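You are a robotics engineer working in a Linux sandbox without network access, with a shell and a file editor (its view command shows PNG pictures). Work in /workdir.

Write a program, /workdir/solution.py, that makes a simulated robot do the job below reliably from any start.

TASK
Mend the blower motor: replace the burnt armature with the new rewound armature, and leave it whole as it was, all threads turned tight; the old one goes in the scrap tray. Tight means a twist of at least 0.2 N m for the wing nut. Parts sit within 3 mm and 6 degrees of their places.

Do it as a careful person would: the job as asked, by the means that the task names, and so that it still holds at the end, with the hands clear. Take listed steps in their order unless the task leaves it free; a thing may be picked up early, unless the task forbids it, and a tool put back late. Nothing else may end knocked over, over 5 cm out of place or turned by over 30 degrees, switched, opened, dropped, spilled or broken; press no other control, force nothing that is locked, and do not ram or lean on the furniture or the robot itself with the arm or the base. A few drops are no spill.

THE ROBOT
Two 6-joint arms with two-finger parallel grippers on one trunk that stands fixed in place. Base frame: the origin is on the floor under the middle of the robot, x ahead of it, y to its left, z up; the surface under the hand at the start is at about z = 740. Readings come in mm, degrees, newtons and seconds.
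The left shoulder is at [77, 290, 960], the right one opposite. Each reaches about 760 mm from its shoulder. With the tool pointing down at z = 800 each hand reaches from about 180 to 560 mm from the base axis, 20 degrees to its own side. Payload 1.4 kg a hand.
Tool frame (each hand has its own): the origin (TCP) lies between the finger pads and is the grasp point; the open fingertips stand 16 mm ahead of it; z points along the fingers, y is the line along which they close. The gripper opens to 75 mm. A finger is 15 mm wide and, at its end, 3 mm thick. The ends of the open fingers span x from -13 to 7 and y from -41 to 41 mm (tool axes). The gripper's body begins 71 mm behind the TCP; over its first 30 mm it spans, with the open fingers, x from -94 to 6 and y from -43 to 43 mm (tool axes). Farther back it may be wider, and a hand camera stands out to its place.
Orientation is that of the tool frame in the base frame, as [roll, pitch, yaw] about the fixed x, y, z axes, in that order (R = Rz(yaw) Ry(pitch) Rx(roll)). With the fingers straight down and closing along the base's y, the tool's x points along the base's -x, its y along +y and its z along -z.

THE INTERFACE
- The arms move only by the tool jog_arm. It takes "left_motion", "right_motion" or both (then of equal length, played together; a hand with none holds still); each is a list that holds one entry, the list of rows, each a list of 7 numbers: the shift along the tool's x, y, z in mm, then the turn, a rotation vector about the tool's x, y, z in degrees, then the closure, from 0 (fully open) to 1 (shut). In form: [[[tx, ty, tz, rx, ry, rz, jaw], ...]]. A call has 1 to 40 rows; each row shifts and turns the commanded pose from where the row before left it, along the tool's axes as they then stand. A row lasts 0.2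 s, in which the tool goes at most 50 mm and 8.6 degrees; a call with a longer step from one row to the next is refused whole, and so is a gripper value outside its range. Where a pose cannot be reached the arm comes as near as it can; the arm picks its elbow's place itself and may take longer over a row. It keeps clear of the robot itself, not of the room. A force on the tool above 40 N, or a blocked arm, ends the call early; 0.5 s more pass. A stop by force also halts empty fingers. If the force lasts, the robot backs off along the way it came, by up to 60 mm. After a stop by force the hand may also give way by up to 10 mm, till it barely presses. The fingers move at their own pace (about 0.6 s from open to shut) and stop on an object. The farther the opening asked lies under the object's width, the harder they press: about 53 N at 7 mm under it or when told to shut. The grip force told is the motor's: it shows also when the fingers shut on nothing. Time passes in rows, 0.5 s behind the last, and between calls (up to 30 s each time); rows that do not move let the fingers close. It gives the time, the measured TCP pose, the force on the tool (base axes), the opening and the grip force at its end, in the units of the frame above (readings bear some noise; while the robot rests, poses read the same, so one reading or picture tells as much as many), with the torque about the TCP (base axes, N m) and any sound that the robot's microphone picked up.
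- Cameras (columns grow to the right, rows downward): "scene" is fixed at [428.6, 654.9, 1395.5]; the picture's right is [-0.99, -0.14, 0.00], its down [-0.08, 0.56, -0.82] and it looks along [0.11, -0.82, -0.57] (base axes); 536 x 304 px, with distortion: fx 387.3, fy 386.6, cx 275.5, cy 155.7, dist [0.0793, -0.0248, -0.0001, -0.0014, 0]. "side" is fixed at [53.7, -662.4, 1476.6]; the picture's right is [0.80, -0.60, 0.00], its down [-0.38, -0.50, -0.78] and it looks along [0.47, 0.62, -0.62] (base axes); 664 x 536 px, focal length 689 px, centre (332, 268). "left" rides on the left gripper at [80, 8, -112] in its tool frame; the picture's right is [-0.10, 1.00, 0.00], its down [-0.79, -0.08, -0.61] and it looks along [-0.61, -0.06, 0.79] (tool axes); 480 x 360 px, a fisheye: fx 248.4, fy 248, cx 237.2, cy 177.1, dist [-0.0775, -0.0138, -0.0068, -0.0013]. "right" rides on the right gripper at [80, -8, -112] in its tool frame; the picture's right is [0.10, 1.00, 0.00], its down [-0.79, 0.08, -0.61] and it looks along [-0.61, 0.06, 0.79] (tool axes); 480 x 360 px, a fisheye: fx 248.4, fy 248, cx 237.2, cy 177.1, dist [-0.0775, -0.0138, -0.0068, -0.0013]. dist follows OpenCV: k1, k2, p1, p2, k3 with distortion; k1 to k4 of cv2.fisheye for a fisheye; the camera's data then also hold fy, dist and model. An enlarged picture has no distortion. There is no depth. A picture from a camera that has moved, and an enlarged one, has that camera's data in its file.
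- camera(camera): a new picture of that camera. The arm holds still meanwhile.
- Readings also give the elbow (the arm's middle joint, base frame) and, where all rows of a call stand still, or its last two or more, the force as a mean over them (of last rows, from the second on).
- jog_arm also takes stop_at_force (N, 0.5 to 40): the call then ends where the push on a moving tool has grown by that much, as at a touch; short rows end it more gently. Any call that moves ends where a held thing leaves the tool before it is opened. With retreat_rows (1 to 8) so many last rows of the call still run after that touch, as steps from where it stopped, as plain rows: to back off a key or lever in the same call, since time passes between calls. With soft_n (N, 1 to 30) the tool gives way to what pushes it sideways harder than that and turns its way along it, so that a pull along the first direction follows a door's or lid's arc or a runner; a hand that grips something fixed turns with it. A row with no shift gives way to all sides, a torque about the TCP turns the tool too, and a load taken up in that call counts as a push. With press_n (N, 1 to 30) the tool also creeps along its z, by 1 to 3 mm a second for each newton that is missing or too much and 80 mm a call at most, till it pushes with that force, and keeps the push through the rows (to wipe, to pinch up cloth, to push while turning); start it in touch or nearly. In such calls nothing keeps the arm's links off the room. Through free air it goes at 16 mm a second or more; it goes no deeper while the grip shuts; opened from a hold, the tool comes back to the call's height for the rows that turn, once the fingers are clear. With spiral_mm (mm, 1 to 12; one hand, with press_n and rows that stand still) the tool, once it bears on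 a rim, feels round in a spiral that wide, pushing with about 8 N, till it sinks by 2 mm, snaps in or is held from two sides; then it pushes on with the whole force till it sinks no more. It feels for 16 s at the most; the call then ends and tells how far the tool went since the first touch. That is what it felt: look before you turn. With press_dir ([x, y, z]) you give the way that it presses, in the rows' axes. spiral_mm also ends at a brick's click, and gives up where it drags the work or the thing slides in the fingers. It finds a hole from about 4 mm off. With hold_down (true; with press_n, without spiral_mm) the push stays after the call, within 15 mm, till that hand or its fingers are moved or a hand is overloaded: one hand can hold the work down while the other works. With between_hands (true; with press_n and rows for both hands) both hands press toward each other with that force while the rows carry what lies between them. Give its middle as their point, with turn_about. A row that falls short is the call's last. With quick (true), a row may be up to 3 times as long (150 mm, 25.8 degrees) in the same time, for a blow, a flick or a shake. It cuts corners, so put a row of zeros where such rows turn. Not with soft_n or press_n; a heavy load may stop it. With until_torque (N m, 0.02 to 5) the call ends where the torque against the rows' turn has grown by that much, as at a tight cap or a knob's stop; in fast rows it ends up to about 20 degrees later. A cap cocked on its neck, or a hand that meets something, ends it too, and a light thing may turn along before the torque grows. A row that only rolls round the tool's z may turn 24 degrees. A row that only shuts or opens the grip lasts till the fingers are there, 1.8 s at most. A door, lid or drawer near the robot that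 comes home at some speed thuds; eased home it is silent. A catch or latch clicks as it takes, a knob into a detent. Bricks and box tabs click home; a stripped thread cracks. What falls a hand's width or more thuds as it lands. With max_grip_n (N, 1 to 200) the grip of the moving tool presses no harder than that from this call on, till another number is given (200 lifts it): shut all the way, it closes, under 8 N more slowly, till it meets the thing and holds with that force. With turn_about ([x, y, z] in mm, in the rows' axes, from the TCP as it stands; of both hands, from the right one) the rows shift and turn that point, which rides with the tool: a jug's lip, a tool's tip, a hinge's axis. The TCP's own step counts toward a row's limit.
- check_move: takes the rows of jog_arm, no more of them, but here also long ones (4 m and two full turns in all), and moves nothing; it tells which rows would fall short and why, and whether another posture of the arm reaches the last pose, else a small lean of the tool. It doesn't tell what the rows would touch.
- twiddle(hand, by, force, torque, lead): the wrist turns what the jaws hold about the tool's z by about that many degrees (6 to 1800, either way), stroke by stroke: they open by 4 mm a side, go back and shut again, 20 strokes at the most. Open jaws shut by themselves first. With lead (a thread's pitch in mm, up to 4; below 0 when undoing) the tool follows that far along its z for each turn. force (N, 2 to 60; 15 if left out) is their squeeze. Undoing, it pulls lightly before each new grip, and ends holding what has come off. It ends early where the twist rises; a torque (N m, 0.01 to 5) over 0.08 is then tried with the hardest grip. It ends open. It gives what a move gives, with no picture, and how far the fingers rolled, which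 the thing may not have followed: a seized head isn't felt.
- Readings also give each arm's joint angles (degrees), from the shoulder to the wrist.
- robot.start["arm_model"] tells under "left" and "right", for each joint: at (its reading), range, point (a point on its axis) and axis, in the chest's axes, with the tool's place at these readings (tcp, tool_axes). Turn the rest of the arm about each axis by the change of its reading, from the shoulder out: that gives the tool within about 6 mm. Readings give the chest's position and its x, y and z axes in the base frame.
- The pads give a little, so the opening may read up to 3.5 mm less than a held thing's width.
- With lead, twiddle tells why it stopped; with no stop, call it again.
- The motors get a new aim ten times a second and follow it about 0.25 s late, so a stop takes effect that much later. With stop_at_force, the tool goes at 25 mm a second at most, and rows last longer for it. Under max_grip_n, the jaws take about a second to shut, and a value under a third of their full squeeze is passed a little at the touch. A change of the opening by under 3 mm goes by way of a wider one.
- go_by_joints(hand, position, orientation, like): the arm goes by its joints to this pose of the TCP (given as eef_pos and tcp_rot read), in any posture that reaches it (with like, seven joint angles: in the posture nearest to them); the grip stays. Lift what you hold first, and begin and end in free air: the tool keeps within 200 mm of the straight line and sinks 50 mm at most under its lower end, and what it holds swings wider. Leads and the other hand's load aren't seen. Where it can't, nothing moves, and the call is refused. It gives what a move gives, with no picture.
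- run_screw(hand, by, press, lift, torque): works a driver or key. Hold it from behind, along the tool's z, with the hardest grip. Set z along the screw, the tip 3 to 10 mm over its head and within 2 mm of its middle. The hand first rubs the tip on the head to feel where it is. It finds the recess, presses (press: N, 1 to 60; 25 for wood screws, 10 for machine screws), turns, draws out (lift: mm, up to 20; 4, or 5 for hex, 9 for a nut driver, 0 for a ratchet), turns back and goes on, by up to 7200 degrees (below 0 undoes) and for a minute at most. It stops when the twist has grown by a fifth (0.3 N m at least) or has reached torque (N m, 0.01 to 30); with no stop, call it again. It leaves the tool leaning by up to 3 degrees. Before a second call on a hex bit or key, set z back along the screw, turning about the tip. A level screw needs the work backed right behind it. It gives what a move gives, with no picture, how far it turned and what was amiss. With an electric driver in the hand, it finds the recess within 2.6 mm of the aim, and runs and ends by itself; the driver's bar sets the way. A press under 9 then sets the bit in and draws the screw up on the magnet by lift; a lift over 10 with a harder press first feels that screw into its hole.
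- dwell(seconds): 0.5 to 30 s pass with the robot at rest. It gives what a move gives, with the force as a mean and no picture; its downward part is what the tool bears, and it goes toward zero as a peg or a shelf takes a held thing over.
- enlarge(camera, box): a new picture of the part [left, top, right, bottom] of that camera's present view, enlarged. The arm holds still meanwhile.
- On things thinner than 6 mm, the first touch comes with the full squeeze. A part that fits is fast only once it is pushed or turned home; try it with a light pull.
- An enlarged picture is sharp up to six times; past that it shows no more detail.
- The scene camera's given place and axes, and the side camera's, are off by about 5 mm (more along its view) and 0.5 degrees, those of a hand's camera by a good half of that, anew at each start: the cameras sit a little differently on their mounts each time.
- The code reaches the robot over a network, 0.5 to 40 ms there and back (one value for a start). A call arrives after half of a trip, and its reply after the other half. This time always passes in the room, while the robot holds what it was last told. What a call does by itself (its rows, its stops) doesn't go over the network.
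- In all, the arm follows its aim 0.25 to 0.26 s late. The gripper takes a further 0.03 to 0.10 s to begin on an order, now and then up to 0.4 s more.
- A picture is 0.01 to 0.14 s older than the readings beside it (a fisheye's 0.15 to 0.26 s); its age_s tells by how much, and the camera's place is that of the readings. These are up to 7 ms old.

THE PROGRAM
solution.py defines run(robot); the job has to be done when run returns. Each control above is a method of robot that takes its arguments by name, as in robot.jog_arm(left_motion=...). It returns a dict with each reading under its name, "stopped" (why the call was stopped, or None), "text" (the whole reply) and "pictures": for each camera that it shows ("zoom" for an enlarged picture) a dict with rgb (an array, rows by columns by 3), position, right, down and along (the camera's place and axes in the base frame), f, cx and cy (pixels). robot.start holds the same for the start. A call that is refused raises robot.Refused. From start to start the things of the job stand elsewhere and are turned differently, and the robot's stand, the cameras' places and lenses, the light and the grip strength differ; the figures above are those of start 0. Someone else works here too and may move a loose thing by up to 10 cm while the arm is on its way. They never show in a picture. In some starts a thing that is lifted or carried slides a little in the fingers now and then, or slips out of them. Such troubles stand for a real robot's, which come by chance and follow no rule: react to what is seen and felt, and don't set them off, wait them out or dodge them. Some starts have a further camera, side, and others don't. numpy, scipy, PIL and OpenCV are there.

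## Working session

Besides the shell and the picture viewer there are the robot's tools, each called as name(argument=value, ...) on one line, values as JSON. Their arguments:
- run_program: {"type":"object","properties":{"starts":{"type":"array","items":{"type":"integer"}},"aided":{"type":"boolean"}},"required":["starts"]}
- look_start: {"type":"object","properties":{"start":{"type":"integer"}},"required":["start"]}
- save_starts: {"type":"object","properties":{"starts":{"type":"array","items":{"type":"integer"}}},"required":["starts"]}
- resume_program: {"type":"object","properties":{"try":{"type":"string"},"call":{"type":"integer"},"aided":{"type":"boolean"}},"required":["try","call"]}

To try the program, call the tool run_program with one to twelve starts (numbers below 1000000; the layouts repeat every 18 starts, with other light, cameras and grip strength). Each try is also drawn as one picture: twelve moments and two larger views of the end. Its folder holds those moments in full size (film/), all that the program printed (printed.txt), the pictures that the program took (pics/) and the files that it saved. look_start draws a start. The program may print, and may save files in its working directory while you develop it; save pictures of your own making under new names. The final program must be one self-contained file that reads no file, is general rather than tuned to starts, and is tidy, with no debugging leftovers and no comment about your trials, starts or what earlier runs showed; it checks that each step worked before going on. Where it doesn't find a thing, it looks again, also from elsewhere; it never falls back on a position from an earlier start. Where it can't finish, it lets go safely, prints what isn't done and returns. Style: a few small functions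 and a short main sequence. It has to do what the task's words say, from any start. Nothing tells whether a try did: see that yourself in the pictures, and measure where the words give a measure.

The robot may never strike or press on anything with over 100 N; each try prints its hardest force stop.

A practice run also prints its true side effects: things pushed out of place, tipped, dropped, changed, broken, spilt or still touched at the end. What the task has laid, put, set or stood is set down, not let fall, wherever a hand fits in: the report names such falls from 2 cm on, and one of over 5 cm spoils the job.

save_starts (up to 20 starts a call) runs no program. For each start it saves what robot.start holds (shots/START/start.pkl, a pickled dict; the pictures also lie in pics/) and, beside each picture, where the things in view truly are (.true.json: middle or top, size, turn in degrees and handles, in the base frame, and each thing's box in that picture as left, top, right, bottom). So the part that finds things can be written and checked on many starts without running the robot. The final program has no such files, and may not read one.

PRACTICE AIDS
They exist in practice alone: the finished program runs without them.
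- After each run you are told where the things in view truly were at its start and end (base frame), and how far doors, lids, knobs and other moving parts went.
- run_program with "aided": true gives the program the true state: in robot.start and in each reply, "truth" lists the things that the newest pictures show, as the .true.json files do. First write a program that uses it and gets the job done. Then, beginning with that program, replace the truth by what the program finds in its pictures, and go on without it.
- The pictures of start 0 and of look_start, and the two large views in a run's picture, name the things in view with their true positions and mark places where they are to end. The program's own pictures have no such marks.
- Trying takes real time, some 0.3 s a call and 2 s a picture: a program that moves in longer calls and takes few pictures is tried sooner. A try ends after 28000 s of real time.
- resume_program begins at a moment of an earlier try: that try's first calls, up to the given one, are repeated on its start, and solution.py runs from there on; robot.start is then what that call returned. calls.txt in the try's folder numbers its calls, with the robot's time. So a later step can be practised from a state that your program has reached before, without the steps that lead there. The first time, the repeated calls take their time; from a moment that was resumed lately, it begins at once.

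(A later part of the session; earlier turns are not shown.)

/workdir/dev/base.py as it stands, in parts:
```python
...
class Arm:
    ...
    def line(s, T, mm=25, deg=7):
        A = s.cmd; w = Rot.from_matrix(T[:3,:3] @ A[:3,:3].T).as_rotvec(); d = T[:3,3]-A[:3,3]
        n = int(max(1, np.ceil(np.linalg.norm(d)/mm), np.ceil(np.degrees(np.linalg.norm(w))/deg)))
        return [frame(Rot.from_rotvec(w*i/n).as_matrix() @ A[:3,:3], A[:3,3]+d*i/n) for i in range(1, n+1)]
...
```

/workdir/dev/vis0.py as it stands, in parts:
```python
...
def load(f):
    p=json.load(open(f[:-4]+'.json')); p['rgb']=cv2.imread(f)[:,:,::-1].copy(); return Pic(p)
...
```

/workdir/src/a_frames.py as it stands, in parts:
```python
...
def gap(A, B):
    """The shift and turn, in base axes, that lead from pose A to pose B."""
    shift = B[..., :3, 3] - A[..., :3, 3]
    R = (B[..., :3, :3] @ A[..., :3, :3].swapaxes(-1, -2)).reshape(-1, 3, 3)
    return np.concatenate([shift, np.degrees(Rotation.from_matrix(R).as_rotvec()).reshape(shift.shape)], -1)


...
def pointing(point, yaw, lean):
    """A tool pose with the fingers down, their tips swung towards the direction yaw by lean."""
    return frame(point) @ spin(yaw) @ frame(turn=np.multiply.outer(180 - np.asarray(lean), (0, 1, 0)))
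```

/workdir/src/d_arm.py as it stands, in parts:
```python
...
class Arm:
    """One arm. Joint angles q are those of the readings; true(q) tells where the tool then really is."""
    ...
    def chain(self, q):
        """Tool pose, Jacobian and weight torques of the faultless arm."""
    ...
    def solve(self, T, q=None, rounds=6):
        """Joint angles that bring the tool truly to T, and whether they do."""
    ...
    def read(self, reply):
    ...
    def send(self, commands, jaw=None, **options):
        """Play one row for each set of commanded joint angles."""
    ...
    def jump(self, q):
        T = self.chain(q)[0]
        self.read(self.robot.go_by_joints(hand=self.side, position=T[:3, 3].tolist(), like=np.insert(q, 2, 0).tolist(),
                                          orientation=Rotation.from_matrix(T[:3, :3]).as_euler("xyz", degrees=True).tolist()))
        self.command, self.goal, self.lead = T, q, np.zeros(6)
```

```bash
cd /workdir; python3 -c "
import pickle,numpy as np,itertools
np.set_printoptions(precision=2, suppress=True, linewidth=170)
q0,log=pickle.load(open('runs/011_start0/log.pkl','rb'))
for l in log[:50]: print(l[0][1:],np.sign(l[1][0]-q0).astype(int),l[2]-q0,l[4],l[3])
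"; head -20 runs/011_start0/calls.txt
```

```text
(1, 1, 8, 1) [ 1  1  1 -1 -1 -1] [-0.06  0.14 -0.06  0.27 -0.14 -0.17] [-0.72  0.71 -0.9   0.12  0.33 -0.15] [1.0, -0.5, -0.3]
(1, 1, 8, 1) [-1 -1 -1  1  1  1] [-0.15 -0.12  0.24 -0.03 -0.11 -0.26] [-0.2   1.41 -0.3   0.04  0.08 -0.13] [0.4, -0.6, 0.4]
(1, 1, 8, 1) [1 1 1 1 1 1] [-0.09  0.11  0.12  0.25  0.01 -0.19] [-1.02  1.71 -1.6   0.32  0.37 -0.08] [-3.1, 1.2, 0.1]
(1, 1, 8, 1) [ 1  1 -1  1  1 -1] [-0.04 -0.24 -0.24  0.43  0.06  0.08] [-0.1   0.6   2.69  0.   -0.05  0.14] [0.3, -1.0, 0.7]
(1, 1, 8, 1) [-1  1  1 -1  1  1] [-0.24  0.25 -0.24  0.1  -0.13 -0.12] [ 1.28  1.11 -0.7  -0.01  0.14  0.09] [-1.5, 1.4, -0.2]
(1, 1, 8, 1) [ 1 -1 -1  1 -1  1] [-0.22  0.21 -0.35  0.39  0.02 -0.35] [ 0.99  1.81 -0.1   0.25  0.14 -0.1 ] [2.2, -1.6, 0.3]
(1, 1, 8, 1) [-1 -1 -1 -1 -1 -1] [-0.17  0.01 -0.84  0.89 -0.13 -0.42] [ 0.99  0.9   3.5   0.06  0.05 -0.27] [1.6, -0.9, -0.1]
(1, 1, 8, 1) [-1 -1 -1  1  1  1] [-0.28  0.1  -0.85  0.5   0.01 -0.24] [ 2.99  1.    3.19 -0.05 -0.26  0.06] [2.6, -1.2, -0.1]
(1.5, 1.5, 8, 1) [-1  1  1 -1 -1  1] [-0.35  0.07 -0.71  0.66 -0.3  -0.51] [ 1.79  1.6   2.61 -0.08  0.07 -0.23] [1.1, -0.6, -0.9]
(1.5, 1.5, 8, 1) [ 1  1 -1  1  1  1] [-0.32  0.42 -1.81  0.9  -0.21 -0.59] [ 5.2  -0.49  5.4  -0.26 -0.42 -0.31] [0.1, 0.0, 0.0]
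(1.5, 1.5, 8, 1) [ 1  1  1 -1  1 -1] [-0.47  0.1  -0.57  0.59 -0.21 -0.62] [ 2.08  2.91  1.69  0.08  0.1  -0.18] [-2.6, 1.5, -1.0]
(1.5, 1.5, 8, 1) [ 1  1  1  1 -1 -1] [-0.34  0.1  -0.99  0.59 -0.1  -0.5 ] [ 3.38  1.12  3.79 -0.08 -0.29 -0.17] [0.2, -0.6, -0.5]
(1.5, 1.5, 8, 1) [-1 -1  1  1 -1  1] [-0.27  0.2  -1.28  0.69 -0.08 -0.18] [ 3.78  0.02  4.49 -0.22 -0.32  0.07] [2.1, -0.9, 0.0]
(1.5, 1.5, 8, 1) [ 1 -1  1  1 -1 -1] [-0.27  0.21 -0.74  0.49 -0.2  -0.52] [ 2.19  0.9   1.8  -0.02 -0.02 -0.29] [-2.8, 1.3, -0.4]
(1.5, 1.5, 8, 1) [ 1  1  1 -1  1 -1] [-0.29  0.45 -2.05  1.23 -0.11 -0.39] [ 4.9  -0.4   6.09 -0.17 -0.32 -0.11] [-0.6, 0.1, -0.7]
(1.5, 1.5, 8, 1) [-1  1 -1 -1  1  1] [-0.32  0.13 -1.06  0.88 -0.01 -0.3 ] [ 2.59  1.52  3.8   0.05 -0.09  0.03] [2.3, -1.2, 0.4]
(2, 0.5, 10, 1) [-1 -1 -1  1 -1  1] [-0.32  0.37 -1.09  1.08 -0.02 -0.29] [1.79 2.01 1.99 0.26 0.26 0.03] [0.8, 0.2, 0.5]
(2, 0.5, 10, 1) [-1 -1  1  1 -1 -1] [-0.34  0.36 -1.15  0.76 -0.13 -0.41] [ 3.18  1.11  2.61 -0.   -0.04 -0.08] [1.8, -1.1, -0.2]
(2, 0.5, 10, 1) [ 1 -1  1 -1  1 -1] [-0.33  0.74 -1.36  1.03 -0.09 -0.4 ] [ 2.79  1.41  0.61  0.26  0.32 -0.07] [-1.9, -0.1, -1.5]
(2, 0.5, 10, 1) [ 1  1  1 -1  1 -1] [-0.27  0.69 -1.18  0.76 -0.1  -0.52] [ 2.79  0.91  0.2   0.22  0.19 -0.25] [2.0, -1.4, 0.9]
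(2, 0.5, 10, 1) [ 1 -1  1 -1  1 -1] [-0.24  0.45 -0.98  0.86 -0.04 -0.46] [ 1.77  1.41  1.    0.27  0.22 -0.2 ] [-3.6, 2.2, -0.3]
(2, 0.5, 10, 1) [ 1  1  1 -1  1  1] [-0.13  0.33 -0.93  0.68 -0.01 -0.3 ] [ 1.79  0.31  1.7   0.12  0.03 -0.16] [0.5, 0.2, -0.6]
(2, 0.5, 10, 1) [ 1 -1  1  1 -1 -1] [-0.32  0.66 -1.65  1.19 -0.1  -0.49] [ 3.4   0.91  2.5   0.17  0.14 -0.18] [2.0, -1.4, 0.1]
(2, 0.5, 10, 1) [ 1 -1  1  1  1  1] [-0.25  0.34 -1.04  0.97 -0.1  -0.51] [ 1.69  1.41  2.    0.21  0.19 -0.26] [-3.2, 1.7, -1.0]
(2.4, 0.5, 12, 1) [-1 -1 -1  1 -1 -1] [-0.26  0.43 -1.07  0.97  0.01 -0.41] [ 1.88  1.61  1.5   0.31  0.2  -0.13] [-2.2, 1.3, -1.0]
(2.4, 0.5, 12, 1) [-1 -1  1  1 -1  1] [-0.26  0.54 -1.59  1.22 -0.1  -0.51] [ 2.9   0.7   3.1   0.17  0.11 -0.26] [-1.3, 0.8, 0.4]
(2.4, 0.5, 12, 1) [ 1  1 -1 -1  1  1] [-0.21  0.46 -1.56  1.09 -0.15 -0.59] [ 3.09  0.    3.69  0.04 -0.04 -0.39] [-0.5, -0.4, 0.7]
(2.4, 0.5, 12, 1) [-1 -1 -1  1 -1  1] [-0.12  0.38 -0.79  0.37 -0.01 -0.3 ] [ 2.29 -0.09  0.89  0.05 -0.08 -0.16] [-1.7, 1.4, -0.5]
(2.4, 0.5, 12, 1) [-1 -1 -1  1  1  1] [-0.22  0.3  -1.05  0.9  -0.   -0.49] [ 1.99  1.21  2.4   0.22  0.05 -0.24] [-0.7, 1.1, 0.2]
(2.4, 0.5, 12, 1) [ 1  1 -1 -1 -1  1] [-0.24  0.32 -1.05  1.05  0.1  -0.21] [1.59 1.71 2.21 0.31 0.18 0.07] [1.6, -0.1, 0.5]
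(2.4, 0.5, 12, 1) [ 1  1  1  1  1 -1] [-0.25  0.4  -1.22  0.9  -0.01 -0.61] [ 2.8   1.1   2.5   0.21 -0.02 -0.32] [-1.4, 0.8, 0.4]
(2.4, 0.5, 12, 1) [-1  1 -1  1  1  1] [-0.18  0.44 -1.27  1.37  0.07 -0.38] [ 1.08  1.61  2.2   0.45  0.35 -0.15] [0.1, 0.5, 0.3]
(2, 0.7, 24, 1) [-1 -1  1  1 -1  1] [-0.27  0.68 -1.44  1.01  0.03 -0.32] [ 3.09  1.    1.39  0.26  0.15 -0.02] [1.5, -0.4, 0.1]
(2, 0.7, 24, 1) [-1  1 -1 -1 -1 -1] [-0.3   0.67 -1.26  1.22  0.01 -0.48] [ 1.79  2.11  0.49  0.48  0.45 -0.15] [-2.7, 1.8, -0.3]
(2, 0.7, 24, 1) [ 1  1 -1  1  1 -1] [-0.23  0.44 -1.17  0.87 -0.09 -0.45] [ 2.38  0.71  2.    0.13  0.09 -0.22] [3.5, -1.8, 0.2]
(2, 0.7, 24, 1) [-1  1  1 -1 -1  1] [-0.25  0.44 -1.15  1.18  0.08 -0.31] [ 1.49  1.91  1.7   0.4   0.3  -0.02] [0.3, 0.7, -0.4]
(2, 0.7, 24, 1) [ 1 -1  1  1 -1  1] [-0.18  0.19 -1.44  1.21 -0.01 -0.33] [ 2.39  0.4   4.99  0.07 -0.09 -0.14] [0.5, 0.0, 0.2]
(2, 0.7, 24, 1) [ 1 -1  1  1 -1 -1] [-0.22  0.33 -1.16  0.98 -0.05 -0.49] [ 2.09  1.01  2.7   0.18  0.07 -0.26] [0.6, -1.0, 0.8]
(2, 0.7, 24, 1) [-1  1 -1  1  1  1] [-0.23  0.41 -1.41  1.04 -0.03 -0.4 ] [ 2.9   0.6   3.29  0.12 -0.02 -0.15] [1.2, -0.4, 0.0]
(2, 0.7, 24, 1) [-1 -1 -1  1  1 -1] [-0.26  0.07 -1.21  1.3   0.09 -0.32] [ 1.67  1.92  4.71  0.25  0.04 -0.01] [-0.5, 0.6, -0.1]
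(1.5, 0.5, 12, 2) [ 1 -1 -1 -1  1  1] [-0.22  0.47 -1.35  1.15  0.08 -0.29] [ 2.28  1.12  2.51  0.29  0.13 -0.03] [-0.6, 0.2, -0.6]
(1.5, 0.5, 12, 2) [-1  1  1 -1 -1 -1] [-0.15  0.26 -0.84  1.1   0.18 -0.31] [ 0.38  2.01  1.5   0.51  0.3  -0.08] [-4.6, 2.6, -0.8]
(1.5, 0.5, 12, 2) [-1  1 -1 -1 -1 -1] [-0.36  0.02 -1.33  1.23  0.11 -0.22] [ 2.89  2.11  5.69  0.11 -0.16  0.19] [0.3, -0.3, 0.1]
(1.5, 0.5, 12, 2) [ 1 -1  1  1  1  1] [-0.11  0.24 -1.24  1.37  0.1  -0.  ] [0.68 0.9  3.5  0.28 0.26 0.14] [-1.0, -0.2, -0.3]
(1.5, 0.5, 12, 2) [ 1  1 -1  1 -1 -1] [-0.04  0.25 -1.23  1.17  0.23 -0.02] [1.29 0.41 3.51 0.29 0.04 0.11] [1.9, -0.6, 0.1]
(1.5, 0.5, 12, 2) [-1 -1 -1  1  1  1] [-0.16  0.09 -0.96  0.97  0.29 -0.03] [ 1.59  1.5   3.5   0.29 -0.07  0.23] [0.3, 0.2, -0.2]
(1.5, 0.5, 12, 2) [ 1  1  1 -1 -1  1] [-0.28  0.08 -1.07  0.88  0.09 -0.09] [ 2.57  1.32  4.2   0.03 -0.15  0.22] [0.4, 0.4, -0.6]
(1.5, 0.5, 12, 2) [-1  1 -1  1  1 -1] [-0.07  0.14 -1.15  0.97  0.27  0.11] [ 1.88  0.31  4.1   0.16 -0.15  0.27] [-2.0, 1.2, 1.0]
(1, 1, 8, 1) [ 1 -1 -1  1  1 -1] [-0.18  0.02 -1.29  1.34  0.09 -0.04] [1.48 1.11 5.4  0.12 0.01 0.18] [-1.2, 1.0, -0.6]
(1, 1, 8, 1) [ 1  1  1 -1  1  1] [-0.21  0.62 -1.09  1.24  0.07  0.  ] [0.58 1.82 0.   0.47 0.61 0.24] [2.0, -1.5, -0.6]
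1 1.0 s go_by_joints
2 2.1 s go_by_joints
3 5.2 s jog_arm
4 8.3 s jog_arm
5 11.4 s jog_arm
6 14.6 s jog_arm
7 17.7 s jog_arm
8 20.8 s jog_arm
9 23.9 s jog_arm
10 27.1 s jog_arm
11 30.2 s jog_arm
12 33.3 s jog_arm
13 36.5 s jog_arm
14 39.6 s jog_arm
15 42.7 s jog_arm
16 45.8 s jog_arm
17 49.0 s jog_arm
18 52.1 s jog_arm
19 55.6 s jog_arm
20 59.1 s jog_arm
```

```bash
cd /workdir; cat > dev/x3.py <<'EOF'

import pickle,time
np.set_printoptions(precision=2, suppress=True, linewidth=170)
def run(robot):
    t0=time.time()
    A=Arm(robot,"left"); log=[]; rng=np.random.default_rng(int(robot.start["left_eef_pos"][0]*10))
    q0,ok=A.solve(pointing((440,60,930),-30,25),rounds=20)
    A.jump(A.solve(pointing((380,150,1000),-30,25),rounds=20)[0]); A.jump(q0)
    half=np.array([.17,.68,.5,.45,.3,.35])
    def do(tag,cmds):
        q=A.q.copy(); A.send(cmds); log.append((tag,np.array(cmds),q,A.q.copy(),A.reply["left_force"],A.reply["left_ft_torque"],A.chain(A.q)[1]))
    for i in range(12):
        c=A.q+half*rng.uniform(-.7,.7,6); do("hold",[c,c,c])
    for i in range(70):
        s=np.where(abs(A.q-q0)>1,np.sign(q0-A.q),rng.choice([-1,1],6)); c=A.q
        do("pulse",[c+s*half*rng.uniform(.8,2.6,6),c])
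    pickle.dump((q0,log),open("log.pkl","wb")); print(time.strftime("%X",time.gmtime(t0)),time.time()-t0)
EOF
cat src/a_frames.py src/d_arm.py dev/x3.py > solution.py
```

```text
(no output)
```

run_program(starts=[0,1,2,3])

```text
start 0: the program ran to its end; ended at 80 s after 84 calls; force stops 0; side effects: none; picture: runs/012_start0/film.png
truly, at the start (base frame, mm): rewound armature middle [634.0, 115.0, 796.0], turned 174.0 degrees; brush bridge middle [497.0, 70.0, 831.0], turned -90.0 degrees; wing nut middle [497.0, 116.0, 848.0], turned -90.0 degrees; wing nut middle [497.0, 24.0, 848.0], turned -90.0 degrees; burnt armature middle [497.0, 70.0, 806.0], turned -90.0 degrees; scrap top [515.0, -350.0, 744.0], turned -90.0 degrees
truly, at the end (base frame, mm): rewound armature middle [634.0, 115.0, 796.0], turned 174.0 degrees; brush bridge middle [497.0, 70.0, 831.0], turned -90.0 degrees; wing nut middle [497.0, 116.0, 848.0], turned -90.0 degrees; wing nut middle [497.0, 24.0, 848.0], turned -90.0 degrees; burnt armature middle [497.0, 70.0, 806.0], turned -90.0 degrees; scrap top [515.0, -350.0, 744.0], turned -90.0 degrees; leaflet middle [850.0, 54.0, 873.0], turned -95.0 degrees; scrap tray middle [515.0, -350.0, 755.0], turned -90.0 degrees
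22:13:32 72.35953330993652

start 1: the program ran to its end; ended at 82 s after 84 calls; force stops 0; side effects: none; picture: runs/012_start1/film.png
truly, at the start (base frame, mm): rewound armature middle [447.0, 308.0, 796.0], turned -38.0 degrees; brush bridge middle [547.0, 220.0, 831.0], turned -90.0 degrees; wing nut middle [547.0, 266.0, 848.0], turned -90.0 degrees; wing nut middle [547.0, 174.0, 848.0], turned -90.0 degrees; burnt armature middle [547.0, 220.0, 806.0], turned -90.0 degrees; scrap top [565.0, -200.0, 744.0], turned -90.0 degrees; scrap tray middle [565.0, -200.0, 755.0], turned -90.0 degrees
truly, at the end (base frame, mm): rewound armature middle [447.0, 308.0, 796.0], turned -38.0 degrees; brush bridge middle [547.0, 220.0, 831.0], turned -90.0 degrees; wing nut middle [547.0, 266.0, 848.0], turned -90.0 degrees; wing nut middle [547.0, 174.0, 848.0], turned -90.0 degrees; burnt armature middle [547.0, 220.0, 806.0], turned -90.0 degrees; scrap top [565.0, -200.0, 744.0], turned -90.0 degrees; scrap tray middle [565.0, -200.0, 755.0], turned -90.0 degrees; leaflet middle [769.0, 24.0, 873.0], turned -93.0 degrees
22:13:31 73.18082427978516

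start 2: the program ran to its end; ended at 82 s after 84 calls; force stops 0; side effects: none; picture: runs/012_start2/film.png
truly, at the start (base frame, mm): rewound armature middle [583.0, 224.0, 796.0], turned 44.0 degrees; brush bridge middle [497.0, 70.0, 831.0], turned -90.0 degrees; wing nut middle [497.0, 116.0, 848.0], turned -90.0 degrees; wing nut middle [497.0, 24.0, 848.0], turned -90.0 degrees; burnt armature middle [497.0, 70.0, 806.0], turned -90.0 degrees; scrap top [515.0, -350.0, 744.0], turned -90.0 degrees; scrap tray middle [515.0, -350.0, 755.0], turned -90.0 degrees
truly, at the end (base frame, mm): rewound armature middle [583.0, 224.0, 796.0], turned 44.0 degrees; brush bridge middle [497.0, 70.0, 831.0], turned -90.0 degrees; wing nut middle [497.0, 116.0, 848.0], turned -90.0 degrees; wing nut middle [497.0, 24.0, 848.0], turned -90.0 degrees; burnt armature middle [497.0, 70.0, 806.0], turned -90.0 degrees; scrap top [515.0, -350.0, 744.0], turned -90.0 degrees; leaflet middle [759.0, -2.0, 873.0], turned -93.0 degrees; scrap tray middle [515.0, -350.0, 755.0], turned -90.0 degrees
22:13:32 74.44266891479492

start 3: the program ran to its end; ended at 81 s after 84 calls; force stops 0; side effects: none; picture: runs/012_start3/film.png
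truly, at the start (base frame, mm): rewound armature middle [549.0, 120.0, 796.0], turned 142.0 degrees; brush bridge middle [447.0, 170.0, 831.0], turned -90.0 degrees; wing nut middle [447.0, 216.0, 848.0], turned -90.0 degrees; wing nut middle [447.0, 124.0, 848.0], turned -90.0 degrees; burnt armature middle [447.0, 170.0, 806.0], turned -90.0 degrees; scrap top [465.0, -250.0, 744.0], turned -90.0 degrees; scrap tray middle [465.0, -250.0, 755.0], turned -90.0 degrees
truly, at the end (base frame, mm): rewound armature middle [549.0, 120.0, 796.0], turned 142.0 degrees; brush bridge middle [447.0, 170.0, 831.0], turned -90.0 degrees; wing nut middle [447.0, 216.0, 848.0], turned -90.0 degrees; wing nut middle [447.0, 124.0, 848.0], turned -90.0 degrees; burnt armature middle [447.0, 170.0, 806.0], turned -90.0 degrees; scrap top [465.0, -250.0, 744.0], turned -90.0 degrees; leaflet middle [769.0, 48.0, 873.0], turned -85.0 degrees; scrap tray middle [465.0, -250.0, 755.0], turned -90.0 degrees
22:13:31 72.49309229850769
```

```bash
cd /workdir; ls runs
```

```text
002_start0
003_start0
004_start0
006_start0
007_start0
008_start1
008_start13
008_start2
008_start3
009_start0
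010_start0
011_start0
012_start0
012_start1
012_start2
012_start3
```

```bash
cd /workdir; cat > dev/an3.py <<'EOF'
import pickle,numpy as np,cv2
np.set_printoptions(precision=2, suppress=True, linewidth=170)
half=np.array([.17,.68,.5,.45,.3,.35])
im=np.full((4*260,6*300,3),255,np.uint8)
for s in range(4):
    q0,log=pickle.load(open(f'runs/012_start{s}/log.pkl','rb'))
    D=np.array([l[1][-1]-l[3] for l in log]); tau=np.array([l[6][:3].T@np.array(l[4])/1000*57.3+l[6][3:].T@np.array(l[5]) for l in log])
    for sl in (slice(0,12),slice(12,None)):
        fit=[np.polyfit(D[sl,j],tau[sl,j],1) for j in range(6)]
        print(s,'k Nm/deg',np.array([f[0] for f in fit]),'off',np.array([-f[1]/f[0] for f in fit]),'res',np.array([np.std(tau[sl,j]-np.polyval(fit[j],D[sl,j]))/abs(fit[j][0]) for j in range(6)]))
    P=np.array([l[1][0]-l[2] for l in log[12:]]); M=np.array([l[3]-l[2] for l in log[12:]])
    for j in range(6):
        ox,oy=j*300+150,s*260+130
        cv2.line(im,(ox-140,oy),(ox+140,oy),(200,200,200)); cv2.line(im,(ox,oy-120),(ox,oy+120),(200,200,200))
        for k in(-2,-1,1,2): cv2.line(im,(ox+50*k,oy-4),(ox+50*k,oy+4),(0,0,0))
        for k in(-1,-.5,.5,1): cv2.line(im,(ox-4,oy+int(120*k)),(ox+4,oy+int(120*k)),(0,0,0))
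        for p,m in zip(P[:,j],M[:,j]): cv2.circle(im,(int(ox+50*p/half[j]),int(oy-120*m)),2,(200,0,0),-1)
cv2.imwrite('my/a.png',im)
EOF
python3 dev/an3.py
```

```text
0 k Nm/deg [ 0.46 -0.64 -0.59 -0.8   0.02  0.03] off [-0.04 -0.09 -0.38 -0.16  0.84 -0.5 ] res [0.37 0.33 0.59 0.24 4.23 1.32]
0 k Nm/deg [ 0.95 -0.05  0.97 -0.43 -0.05 -0.08] off [-0.02 -4.15  0.41 -0.67  0.03 -0.04] res [0.23 6.88 0.62 0.94 1.57 0.43]
1 k Nm/deg [ 0.41 -0.44 -0.06 -0.62  0.06  0.06] off [ 0.03  0.09  0.02 -0.    0.09  0.4 ] res [0.43 0.66 5.97 0.34 1.3  0.39]
1 k Nm/deg [ 0.52 -0.18 -0.96 -0.25 -0.16  0.01] off [-0.08  0.24  0.03  0.03 -0.1  -0.87] res [0.47 1.94 0.66 1.88 0.55 4.57]
2 k Nm/deg [-1.05  0.   -2.3  -0.39 -0.13 -0.1 ] off [  -0.09 -183.86   -0.1     0.15    0.33   -0.02] res [  0.16 621.67   0.16   0.72   0.59   0.29]
2 k Nm/deg [ 0.39 -0.02 -0.77 -0.31  0.1  -0.07] off [ 0.01 -3.96 -0.21 -0.33 -0.05 -0.01] res [ 0.55 24.96  0.94  1.6   0.82  0.44]
3 k Nm/deg [-0.09 -0.2  -0.88 -1.19 -0.04 -0.08] off [ 0.25  0.44  0.1   0.01 -0.18  0.03] res [1.88 1.12 0.43 0.16 1.62 0.41]
3 k Nm/deg [ 0.22 -0.31 -0.1  -0.35  0.05 -0.04] off [-0.11 -0.17 -1.92 -0.4   0.15  0.04] res [1.08 1.17 7.44 1.47 1.81 0.9 ]
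```

View /workdir/my/a.png

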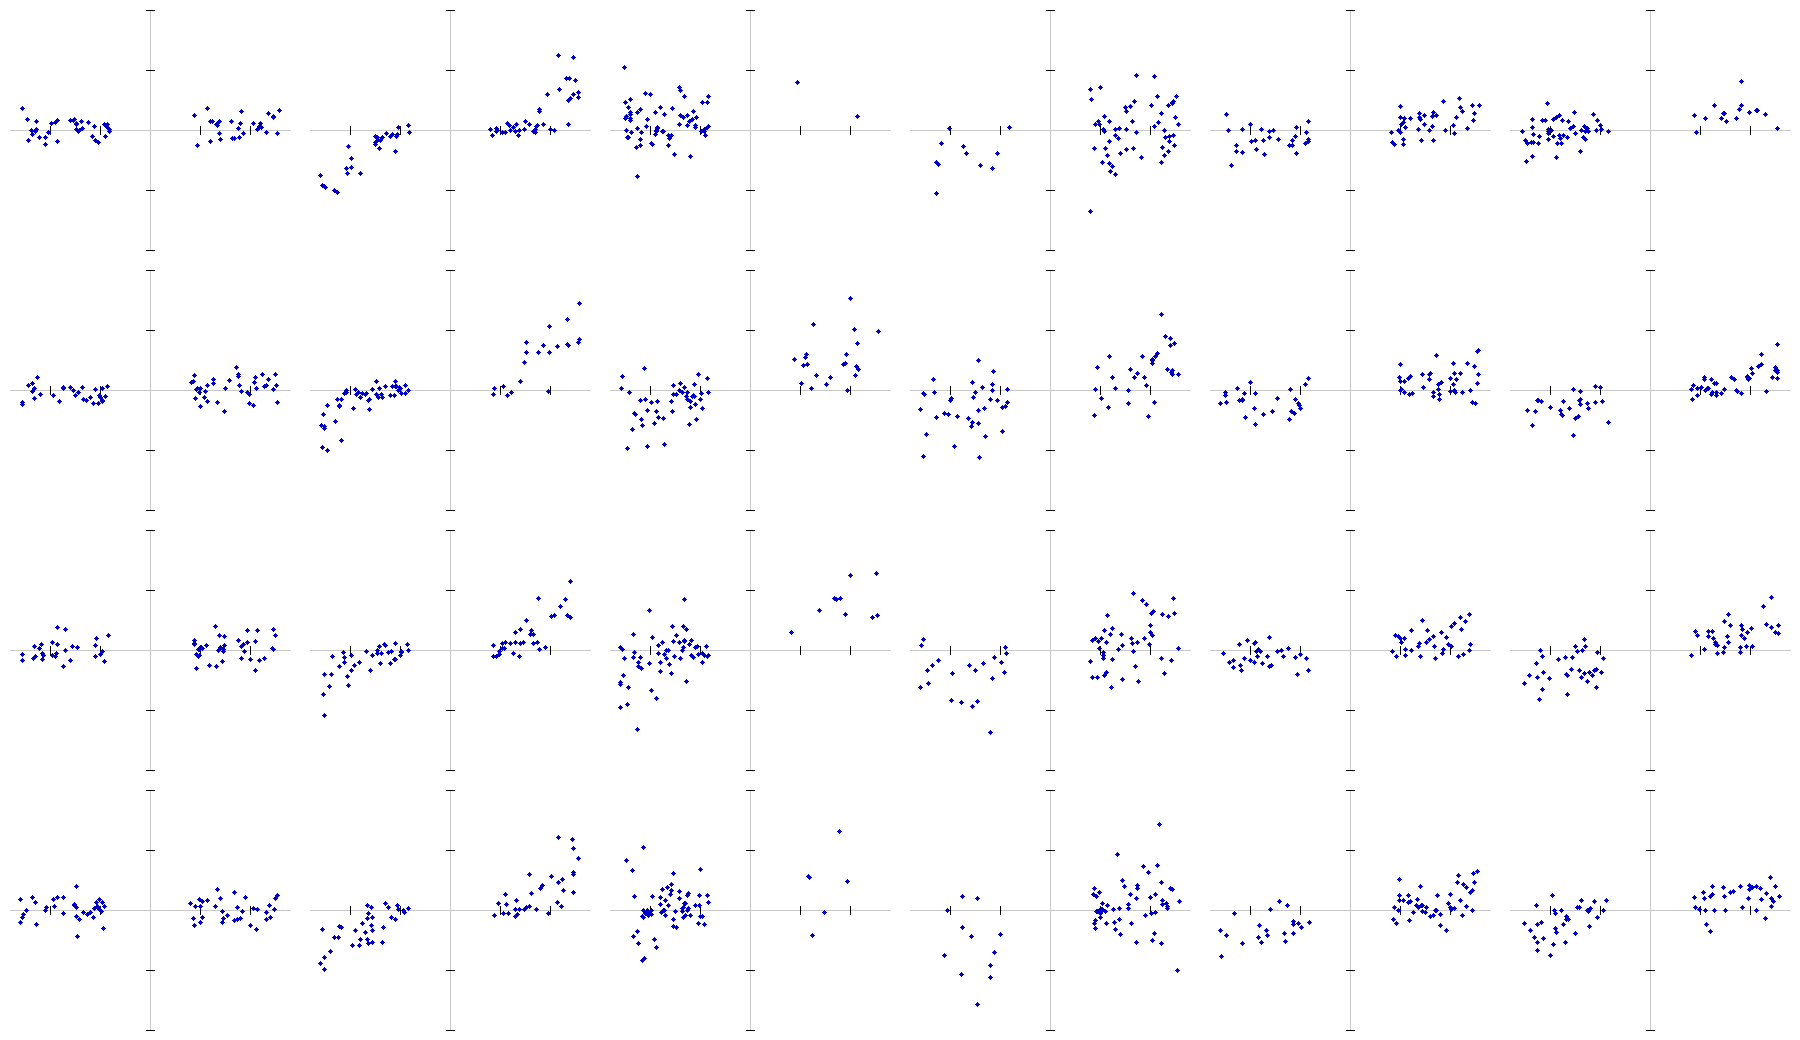

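```bash
cd /workdir; cat > dev/x4.py <<'EOF'

import pickle,time
np.set_printoptions(precision=2, suppress=True, linewidth=170)
def run(robot):
    A=Arm(robot,"left"); out=open("log.txt","w")
    q0,ok=A.solve(pointing((440,60,930),-30,25),rounds=20)
    A.jump(A.solve(pointing((380,150,1000),-30,25),rounds=20)[0]); A.jump(q0); T0=A.chain(q0)[0]
    print(A.reply["text"],file=out)
    def rows(tag,R):
        A.read(robot.jog_arm(left_motion=[[list(map(float,r))+[0.]*(7-len(r)) for r in R]])); print(tag,A.q-q0,gap(T0,A.chain(A.q)[0]),A.reply["left_force"],A.reply["left_ft_torque"],file=out)
    rows("still",[[0]]*3); print(A.reply["text"],file=out)
    print(robot.check_move(left_motion=[[[0,0,0,0,0,0,0]]]),file=out)
    print(robot.check_move(left_motion=[[[0,0,900,0,0,0,0]]]),file=out)
    for i in range(4): rows("still",[[0]]*3)
    for i in range(8): rows("tiny",[[0,0,.01],[0,0,-.01]])
    for i in range(8): rows("small",[[0,0,1],[0,0,-1]])
    for i in range(8): rows("z10",[[0,0,-5]]*4+[[0,0,5]]*4+[[0]])
    for i in range(8): rows("z10slow",[[0,0,-5]]*4+[[0,0,1]]*20+[[0]])
    for i in range(8): rows("y10",[[0,5,0]]*4+[[0,-5,0]]*4+[[0]])
    for i in range(6):
        A.jump(q0+3); A.jump(q0); print("jump",A.q-q0,gap(T0,A.chain(A.q)[0]),file=out)
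        rows("still",[[0]]*3)
EOF
cat src/a_frames.py src/d_arm.py dev/x4.py > solution.py
```

```text
(no output)
```

run_program(starts=[0])

```text
start 0: the program ran to its end; ended at 120 s after 67 calls; force stops 0; side effects: none; picture: runs/013_start0/film.png
truly, at the start (base frame, mm): rewound armature middle [634.0, 115.0, 796.0], turned 174.0 degrees; brush bridge middle [497.0, 70.0, 831.0], turned -90.0 degrees; wing nut middle [497.0, 116.0, 848.0], turned -90.0 degrees; wing nut middle [497.0, 24.0, 848.0], turned -90.0 degrees; burnt armature middle [497.0, 70.0, 806.0], turned -90.0 degrees; scrap top [515.0, -350.0, 744.0], turned -90.0 degrees
truly, at the end (base frame, mm): rewound armature middle [634.0, 115.0, 796.0], turned 174.0 degrees; brush bridge middle [497.0, 70.0, 831.0], turned -90.0 degrees; wing nut middle [497.0, 116.0, 848.0], turned -90.0 degrees; wing nut middle [497.0, 24.0, 848.0], turned -90.0 degrees; burnt armature middle [497.0, 70.0, 806.0], turned -90.0 degrees; scrap top [515.0, -350.0, 744.0], turned -90.0 degrees; leaflet middle [850.0, 54.0, 873.0], turned -95.0 degrees; scrap tray middle [515.0, -350.0, 755.0], turned -90.0 degrees
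```

```bash
cd /workdir; cat runs/013_start0/log.txt | cut -c1-900
```

```text
t: 2.0
left_eef_pos: [435.4, 63.2, 927.6]
left_tcp_rot: [-179.8, 24.0, 150.0]
left_force: [-2.4, 2.3, -0.7]
left_ft_torque: [0.0, 0.09, -0.03]
left_opening: 75.0
left_grasp_force: 0.1
left_joint angles: [32.3, 26.1, 0.0, 85.0, 44.9, 90.8, 2.1]
left_elbow: [175.1, 227.2, 1197.1]
right_eef_pos: [255.9, -95.4, 1011.8]
right_tcp_rot: [-179.9, 0.0, -179.7]
right_force: [0.1, 0.2, 0.0]
right_ft_torque: [0.01, -0.02, 0.01]
right_opening: 75.0
right_grasp_force: 0.0
right_joint angles: [40.6, 9.9, 0.0, 86.6, 83.6, 90.1, 40.3]
right_elbow: [110.1, -257.1, 1220.1]
chest position: [-0.1, 0.0, 960.0]
chest axes: [[1.0, 0.0, 0.0], [0.0, 1.0, 0.0], [0.0, 0.0, 1.0]]
still [-0.13 -0.37  0.85  0.43 -0.31 -0.1 ] [-4.6   3.1  -2.3   0.28  0.9  -0.09] [-2.8, 1.2, -0.6] [-0.02, 0.03, -0.02]
t: 3.1
left_eef_pos: [435.4, 63.1, 927.7]
left_tcp_rot: [-179.8, 24.1, 150.0]
left_force: [-2.8, 1.2, -0.6]
left_mean force: [-1.97, 1.45, -0.97]
left_ft_torque: [-0.02, 0.03, -0.02]
left_opening: 75.0
left_grasp_force: 0.1
left_joint angles: [32.3, 26.1, 0.0, 85.0, 44.9, 90.7, 2.1]
left_elbow: [175.1, 227.2, 1197.1]
right_eef_pos: [255.8, -95.3, 1011.8]
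right_tcp_rot: [-179.9, 0.0, -179.7]
right_force: [0.2, 0.1, 0.4]
right_mean force: [-0.01, 0.09, 0.05]
right_ft_torque: [0.02, 0.03, 0.01]
right_opening: 75.0
right_grasp_force: 0.1
right_joint angles: [40.6, 9.9, 0.0, 86.6, 83.6, 90.1, 40.3]
right_elbow: [110.1, -257.1, 1220.1]
left joints allow a turn about the tool's z of: [120.0, -120.0]
chest position: [-0.1, 0.0, 960.0]
chest axes: [[1.0, 0.0, 0.0], [0.0, 1.0, 0.0], [0.0, 0.0, 1.0]]
{'stopped': None, 'text': 'every row is in reach', 'every row is in reach': '', 'pictures': {}}
{'stopped': None, 'text': 'left hand would fall short: row 1 (row 1: the arm is stretched; short by 569.0 mm and 0.0 degrees; no clear posture reaches the last pose from here)', 'left hand would fall short': 'row 1 (row 1: the arm is stretched; short by 569.0 mm and 0.0 degrees; no clear posture reaches the last pose from here)', 'pictures': {}}
still [-0.13 -0.37  0.83  0.43 -0.31 -0.1 ] [-4.5   3.11 -2.2   0.27  0.88 -0.09] [-2.0, 1.4, -0.5] [0.02, 0.02, -0.02]
still [-0.12 -0.37  0.83  0.42 -0.31 -0.1 ] [-4.51  3.01 -2.2   0.27  0.88 -0.09] [-1.7, 1.2, -0.8] [0.02, 0.06, -0.01]
still [-0.13 -0.35  0.78  0.46 -0.31 -0.1 ] [-4.4   3.   -2.1   0.27  0.88 -0.09] [-2.5, 1.5, 0.6] [-0.01, 0.04, 0.02]
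still [-0.13 -0.34  0.75  0.45 -0.31 -0.1 ] [-4.31  2.91 -2.    0.26  0.86 -0.09] [-3.2, 1.7, -1.8] [0.05, 0.01, -0.01]
tiny [-0.13 -0.34  0.75  0.45 -0.31 -0.1 ] [-4.31  2.91 -2.    0.26  0.86 -0.09] [-1.5, 1.7, -0.4] [0.04, -0.01, -0.02]
tiny [-0.12 -0.34  0.73  0.44 -0.31 -0.09] [-4.21  2.81 -1.9   0.24  0.84 -0.09] [-1.7, 1.8, -0.8] [0.04, 0.03, 0.01]
tiny [-0.12 -0.35  0.75  0.42 -0.31 -0.09] [-4.2   2.81 -1.9   0.23  0.82 -0.09] [-2.1, 0.5, -0.5] [-0.01, 0.03, 0.01]
tiny [-0.12 -0.34  0.7   0.39 -0.31 -0.09] [-3.92  2.62 -1.7   0.2   0.77 -0.09] [-2.3, 0.2, -0.6] [-0.03, 0.04, -0.01]
tiny [-0.12 -0.35  0.69  0.4  -0.31 -0.09] [-3.92  2.62 -1.6   0.2   0.76 -0.09] [-2.8, 2.0, 0.7] [0.01, 0.02, -0.01]
tiny [-0.13 -0.32  0.65  0.43 -0.31 -0.1 ] [-3.81  2.61 -1.6   0.2   0.77 -0.09] [-2.0, 0.7, -1.1] [0.01, 0.04, -0.03]
tiny [-0.12 -0.32  0.64  0.43 -0.31 -0.09] [-3.81  2.51 -1.5   0.19  0.76 -0.1 ] [-0.9, 0.7, -0.4] [0.01, 0.1, 0.0]
tiny [-0.12 -0.31  0.62  0.42 -0.31 -0.1 ] [-3.72  2.52 -1.5   0.19  0.75 -0.09] [-1.1, 1.7, -1.3] [-0.04, 0.03, -0.03]
small [-0.12 -0.33  0.64  0.33 -0.31 -0.09] [-3.51  2.31 -1.4   0.14  0.68 -0.1 ] [-2.3, 1.1, -0.4] [-0.02, 0.02, 0.02]
small [-0.04 -0.35  0.65  0.35 -0.23 -0.01] [-3.81  2.   -1.3   0.17  0.66 -0.07] [-1.8, 1.8, -1.2] [-0.01, 0.02, -0.03]
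small [-0.11 -0.32  0.53  0.33 -0.28 -0.05] [-3.02  2.   -0.8   0.09  0.57 -0.05] [-0.9, 1.2, -0.9] [0.02, 0.0, -0.01]
small [-0.14 -0.31  0.52  0.22 -0.28 -0.01] [-2.52  1.92 -0.7   0.01  0.49  0.01] [-1.3, 2.2, -0.9] [-0.02, -0.01, 0.0]
small [-0.07 -0.32  0.53  0.19 -0.26  0.02] [-2.71  1.5  -0.69  0.01  0.47 -0.02] [-1.3, 0.6, -0.4] [-0.01, 0.04, -0.02]
small [-0.02 -0.33  0.52  0.13 -0.26  0.09] [-2.72  0.91 -0.5  -0.06  0.42 -0.01] [-1.3, 1.8, -0.2] [0.07, 0.04, -0.01]
small [-0.04 -0.31  0.46  0.16 -0.25  0.08] [-2.51  1.01 -0.4  -0.05  0.41  0.01] [-2.4, 1.3, -0.5] [-0.02, 0.02, -0.01]
small [-0.03 -0.33  0.47  0.14 -0.26  0.04] [-2.5   0.91 -0.2  -0.07  0.37 -0.05] [-0.3, 0.5, -1.1] [0.01, 0.03, -0.01]
z10 [-0.04 -0.49 -0.12  0.42 -0.24  0.08] [-1.01  0.1   3.91 -0.32 -0.03  0.01] [-1.1, -0.4, -0.4] [0.04, 0.06, -0.03]
z10 [-0.05 -0.75 -0.08  0.3  -0.22  0.11] [-0.61  0.01  5.7  -0.49 -0.31  0.06] [-1.2, 0.8, 0.8] [-0.01, 0.01, 0.01]
z10 [-0.1  -0.78 -0.02  0.15 -0.22  0.14] [-0.11  0.12  5.8  -0.57 -0.41  0.13] [1.6, 0.6, 1.8] [0.03, 0.05, 0.01]
z10 [-0.08 -0.51 -0.2   0.51 -0.21  0.2 ] [-0.83  0.41  4.39 -0.34 -0.03  0.17] [-0.9, 0.2, 0.2] [-0.01, 0.04, -0.04]
z10 [-0.06 -0.53 -0.19  0.49 -0.22  0.16] [-0.92  0.21  4.5  -0.35 -0.05  0.11] [-0.7, 1.0, -0.9] [-0.01, 0.01, 0.01]
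z10 [ 0.01 -0.6  -0.16  0.52 -0.23  0.2 ] [-1.41 -0.18  4.8  -0.38 -0.05  0.07] [-0.5, 0.8, -0.7] [0.01, 0.04, 0.0]
z10 [-0.08 -0.72 -0.16  0.43 -0.2   0.19] [-0.62  0.31  5.8  -0.47 -0.24  0.17] [0.3, 0.0, -0.7] [0.03, 0.03, -0.02]
z10 [ 0.02 -0.86 -0.23  0.36 -0.2   0.19] [-0.5  -0.7   7.3  -0.61 -0.47  0.07] [0.7, 0.0, 0.3] [0.03, 0.03, -0.03]
z10slow [ 0.02 -0.58 -0.25  0.43 -0.22  0.2 ] [-0.8  -0.59  5.2  -0.45 -0.18  0.07] [-0.1, -0.3, -0.2] [0.01, 0.07, 0.0]
z10slow [-0.03 -0.52 -0.24  0.53 -0.22  0.18] [-1.01  0.    4.6  -0.35 -0.04  0.1 ] [-1.4, 0.8, 0.8] [0.01, 0.03, -0.03]
z10slow [-0.05 -0.56 -0.27  0.52 -0.21  0.21] [-0.71  0.01  5.1  -0.4  -0.12  0.15] [-1.5, 0.3, 1.1] [-0.02, 0.04, -0.02]
z10slow [-0.01 -0.63 -0.35  0.47 -0.22  0.19] [-0.41 -0.59  6.09 -0.51 -0.28  0.08] [0.3, 0.4, 0.5] [0.0, 0.03, -0.01]
z10slow [-0.03 -0.67 -0.36  0.46 -0.2   0.22] [-0.21 -0.49  6.49 -0.54 -0.33  0.14] [0.1, -0.1, 1.2] [-0.01, 0.05, 0.02]
z10slow [ 0.   -0.68 -0.27  0.37 -0.16  0.19] [-0.31 -0.59  6.19 -0.51 -0.37  0.1 ] [0.1, 0.8, 1.1] [-0.01, 0.0, -0.01]
z10slow [-0.   -0.76 -0.17  0.42 -0.15  0.23] [-0.8  -0.19  6.2  -0.48 -0.31  0.15] [0.1, 0.2, 1.8] [0.02, 0.03, 0.01]
z10slow [ 0.04 -0.79 -0.27  0.48 -0.15  0.21] [-0.81 -0.6   6.89 -0.5  -0.37  0.08] [0.1, 0.1, 1.8] [0.02, 0.06, -0.03]
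y10 [-0.17 -0.57  0.12  0.09 -0.32 -0.08] [-0.32  0.72  3.51 -0.41 -0.17 -0.04] [-0.2, 0.8, -0.1] [0.02, 0.03, -0.04]
y10 [-0.08 -0.34  0.05  0.15 -0.25  0.01] [-0.61  0.3   2.1  -0.27  0.   -0.02] [-1.0, 1.8, -0.4] [0.04, 0.02, -0.04]
y10 [-0.24 -0.34  0.05  0.14 -0.36 -0.21] [-0.01  1.2   2.1  -0.28  0.01 -0.1 ] [-1.5, 1.3, 0.0] [-0.02, 0.02, -0.05]
y10 [-0.22 -0.38  0.23  0.03 -0.35 -0.15] [-0.41  1.2   1.6  -0.28  0.03 -0.07] [-0.8, 0.3, 0.1] [-0.04, 0.01, -0.02]
y10 [-0.17 -0.38  0.23  0.03 -0.32 -0.08] [-0.61  0.9   1.6  -0.29  0.04 -0.04] [-0.5, 0.8, 0.2] [-0.04, 0.01, -0.03]
y10 [-0.27 -0.37  0.25  0.06 -0.36 -0.22] [-0.41  1.7   1.29 -0.22  0.08 -0.09] [-1.2, 0.8, -0.6] [0.01, -0.02, -0.04]
y10 [-0.22 -0.35  0.24  0.05 -0.35 -0.15] [-0.51  1.3   1.29 -0.25  0.08 -0.06] [-2.1, 1.3, -1.2] [-0.03, -0.02, -0.03]
y10 [-0.15 -0.35  0.22  0.05 -0.32 -0.02] [-0.72  0.81  1.39 -0.28  0.08 -0.  ] [-2.1, 1.0, -0.7] [-0.03, 0.02, -0.04]
jump [0.21 1.05 0.35 0.4  0.5  0.21] [ -3.52   1.81 -10.09   1.27   1.31   0.19]
still [0.2  1.01 0.33 0.38 0.5  0.21] [-3.32  1.81 -9.69  1.24  1.25  0.19] [0.7, -0.7, -1.7] [0.03, 0.06, 0.0]
jump [0.21 1.2  0.38 0.47 0.46 0.61] [ -4.19   1.7  -11.41   1.24   1.62   0.52]
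still [0.2  0.72 0.18 0.25 0.32 0.3 ] [-2.39  0.5  -6.6   0.76  0.87  0.21] [2.0, -1.3, -0.1] [0.04, -0.01, 0.02]
jump [0.1  0.68 0.96 0.14 0.17 0.17] [ -4.91   2.61 -10.4    1.03   1.46   0.12]
still [0.1  0.67 0.94 0.14 0.17 0.16] [ -4.81   2.61 -10.2    1.02   1.43   0.12] [-0.7, 0.3, -1.3] [0.01, 0.0, 0.01]
jump [0.14 0.68 1.04 0.13 0.17 0.33] [ -5.42   2.41 -10.8    1.01   1.55   0.22]
still [0.03 0.73 0.63 0.13 0.15 0.22] [-3.33  2.12 -9.    0.84  1.23  0.23] [-0.4, 0.1, -1.3] [0.02, 0.05, 0.02]
jump [0.24 1.21 0.24 0.62 0.41 0.33] [ -4.22   1.61 -10.9    1.31   1.61   0.23]
still [0.21 1.05 0.19 0.61 0.47 0.31] [-3.72  1.71 -9.5   1.25  1.4   0.26] [0.2, -0.4, -1.2] [-0.02, 0.02, 0.01]
jump [0.15 1.18 0.35 0.4  0.15 0.28] [ -3.91   1.4  -11.09   1.06   1.61   0.17]
still [0.13 1.15 0.35 0.36 0.2  0.27] [ -3.61   1.5  -10.81   1.06   1.52   0.2 ] [0.8, -0.7, -0.9] [-0.02, 0.01, 0.01]
```

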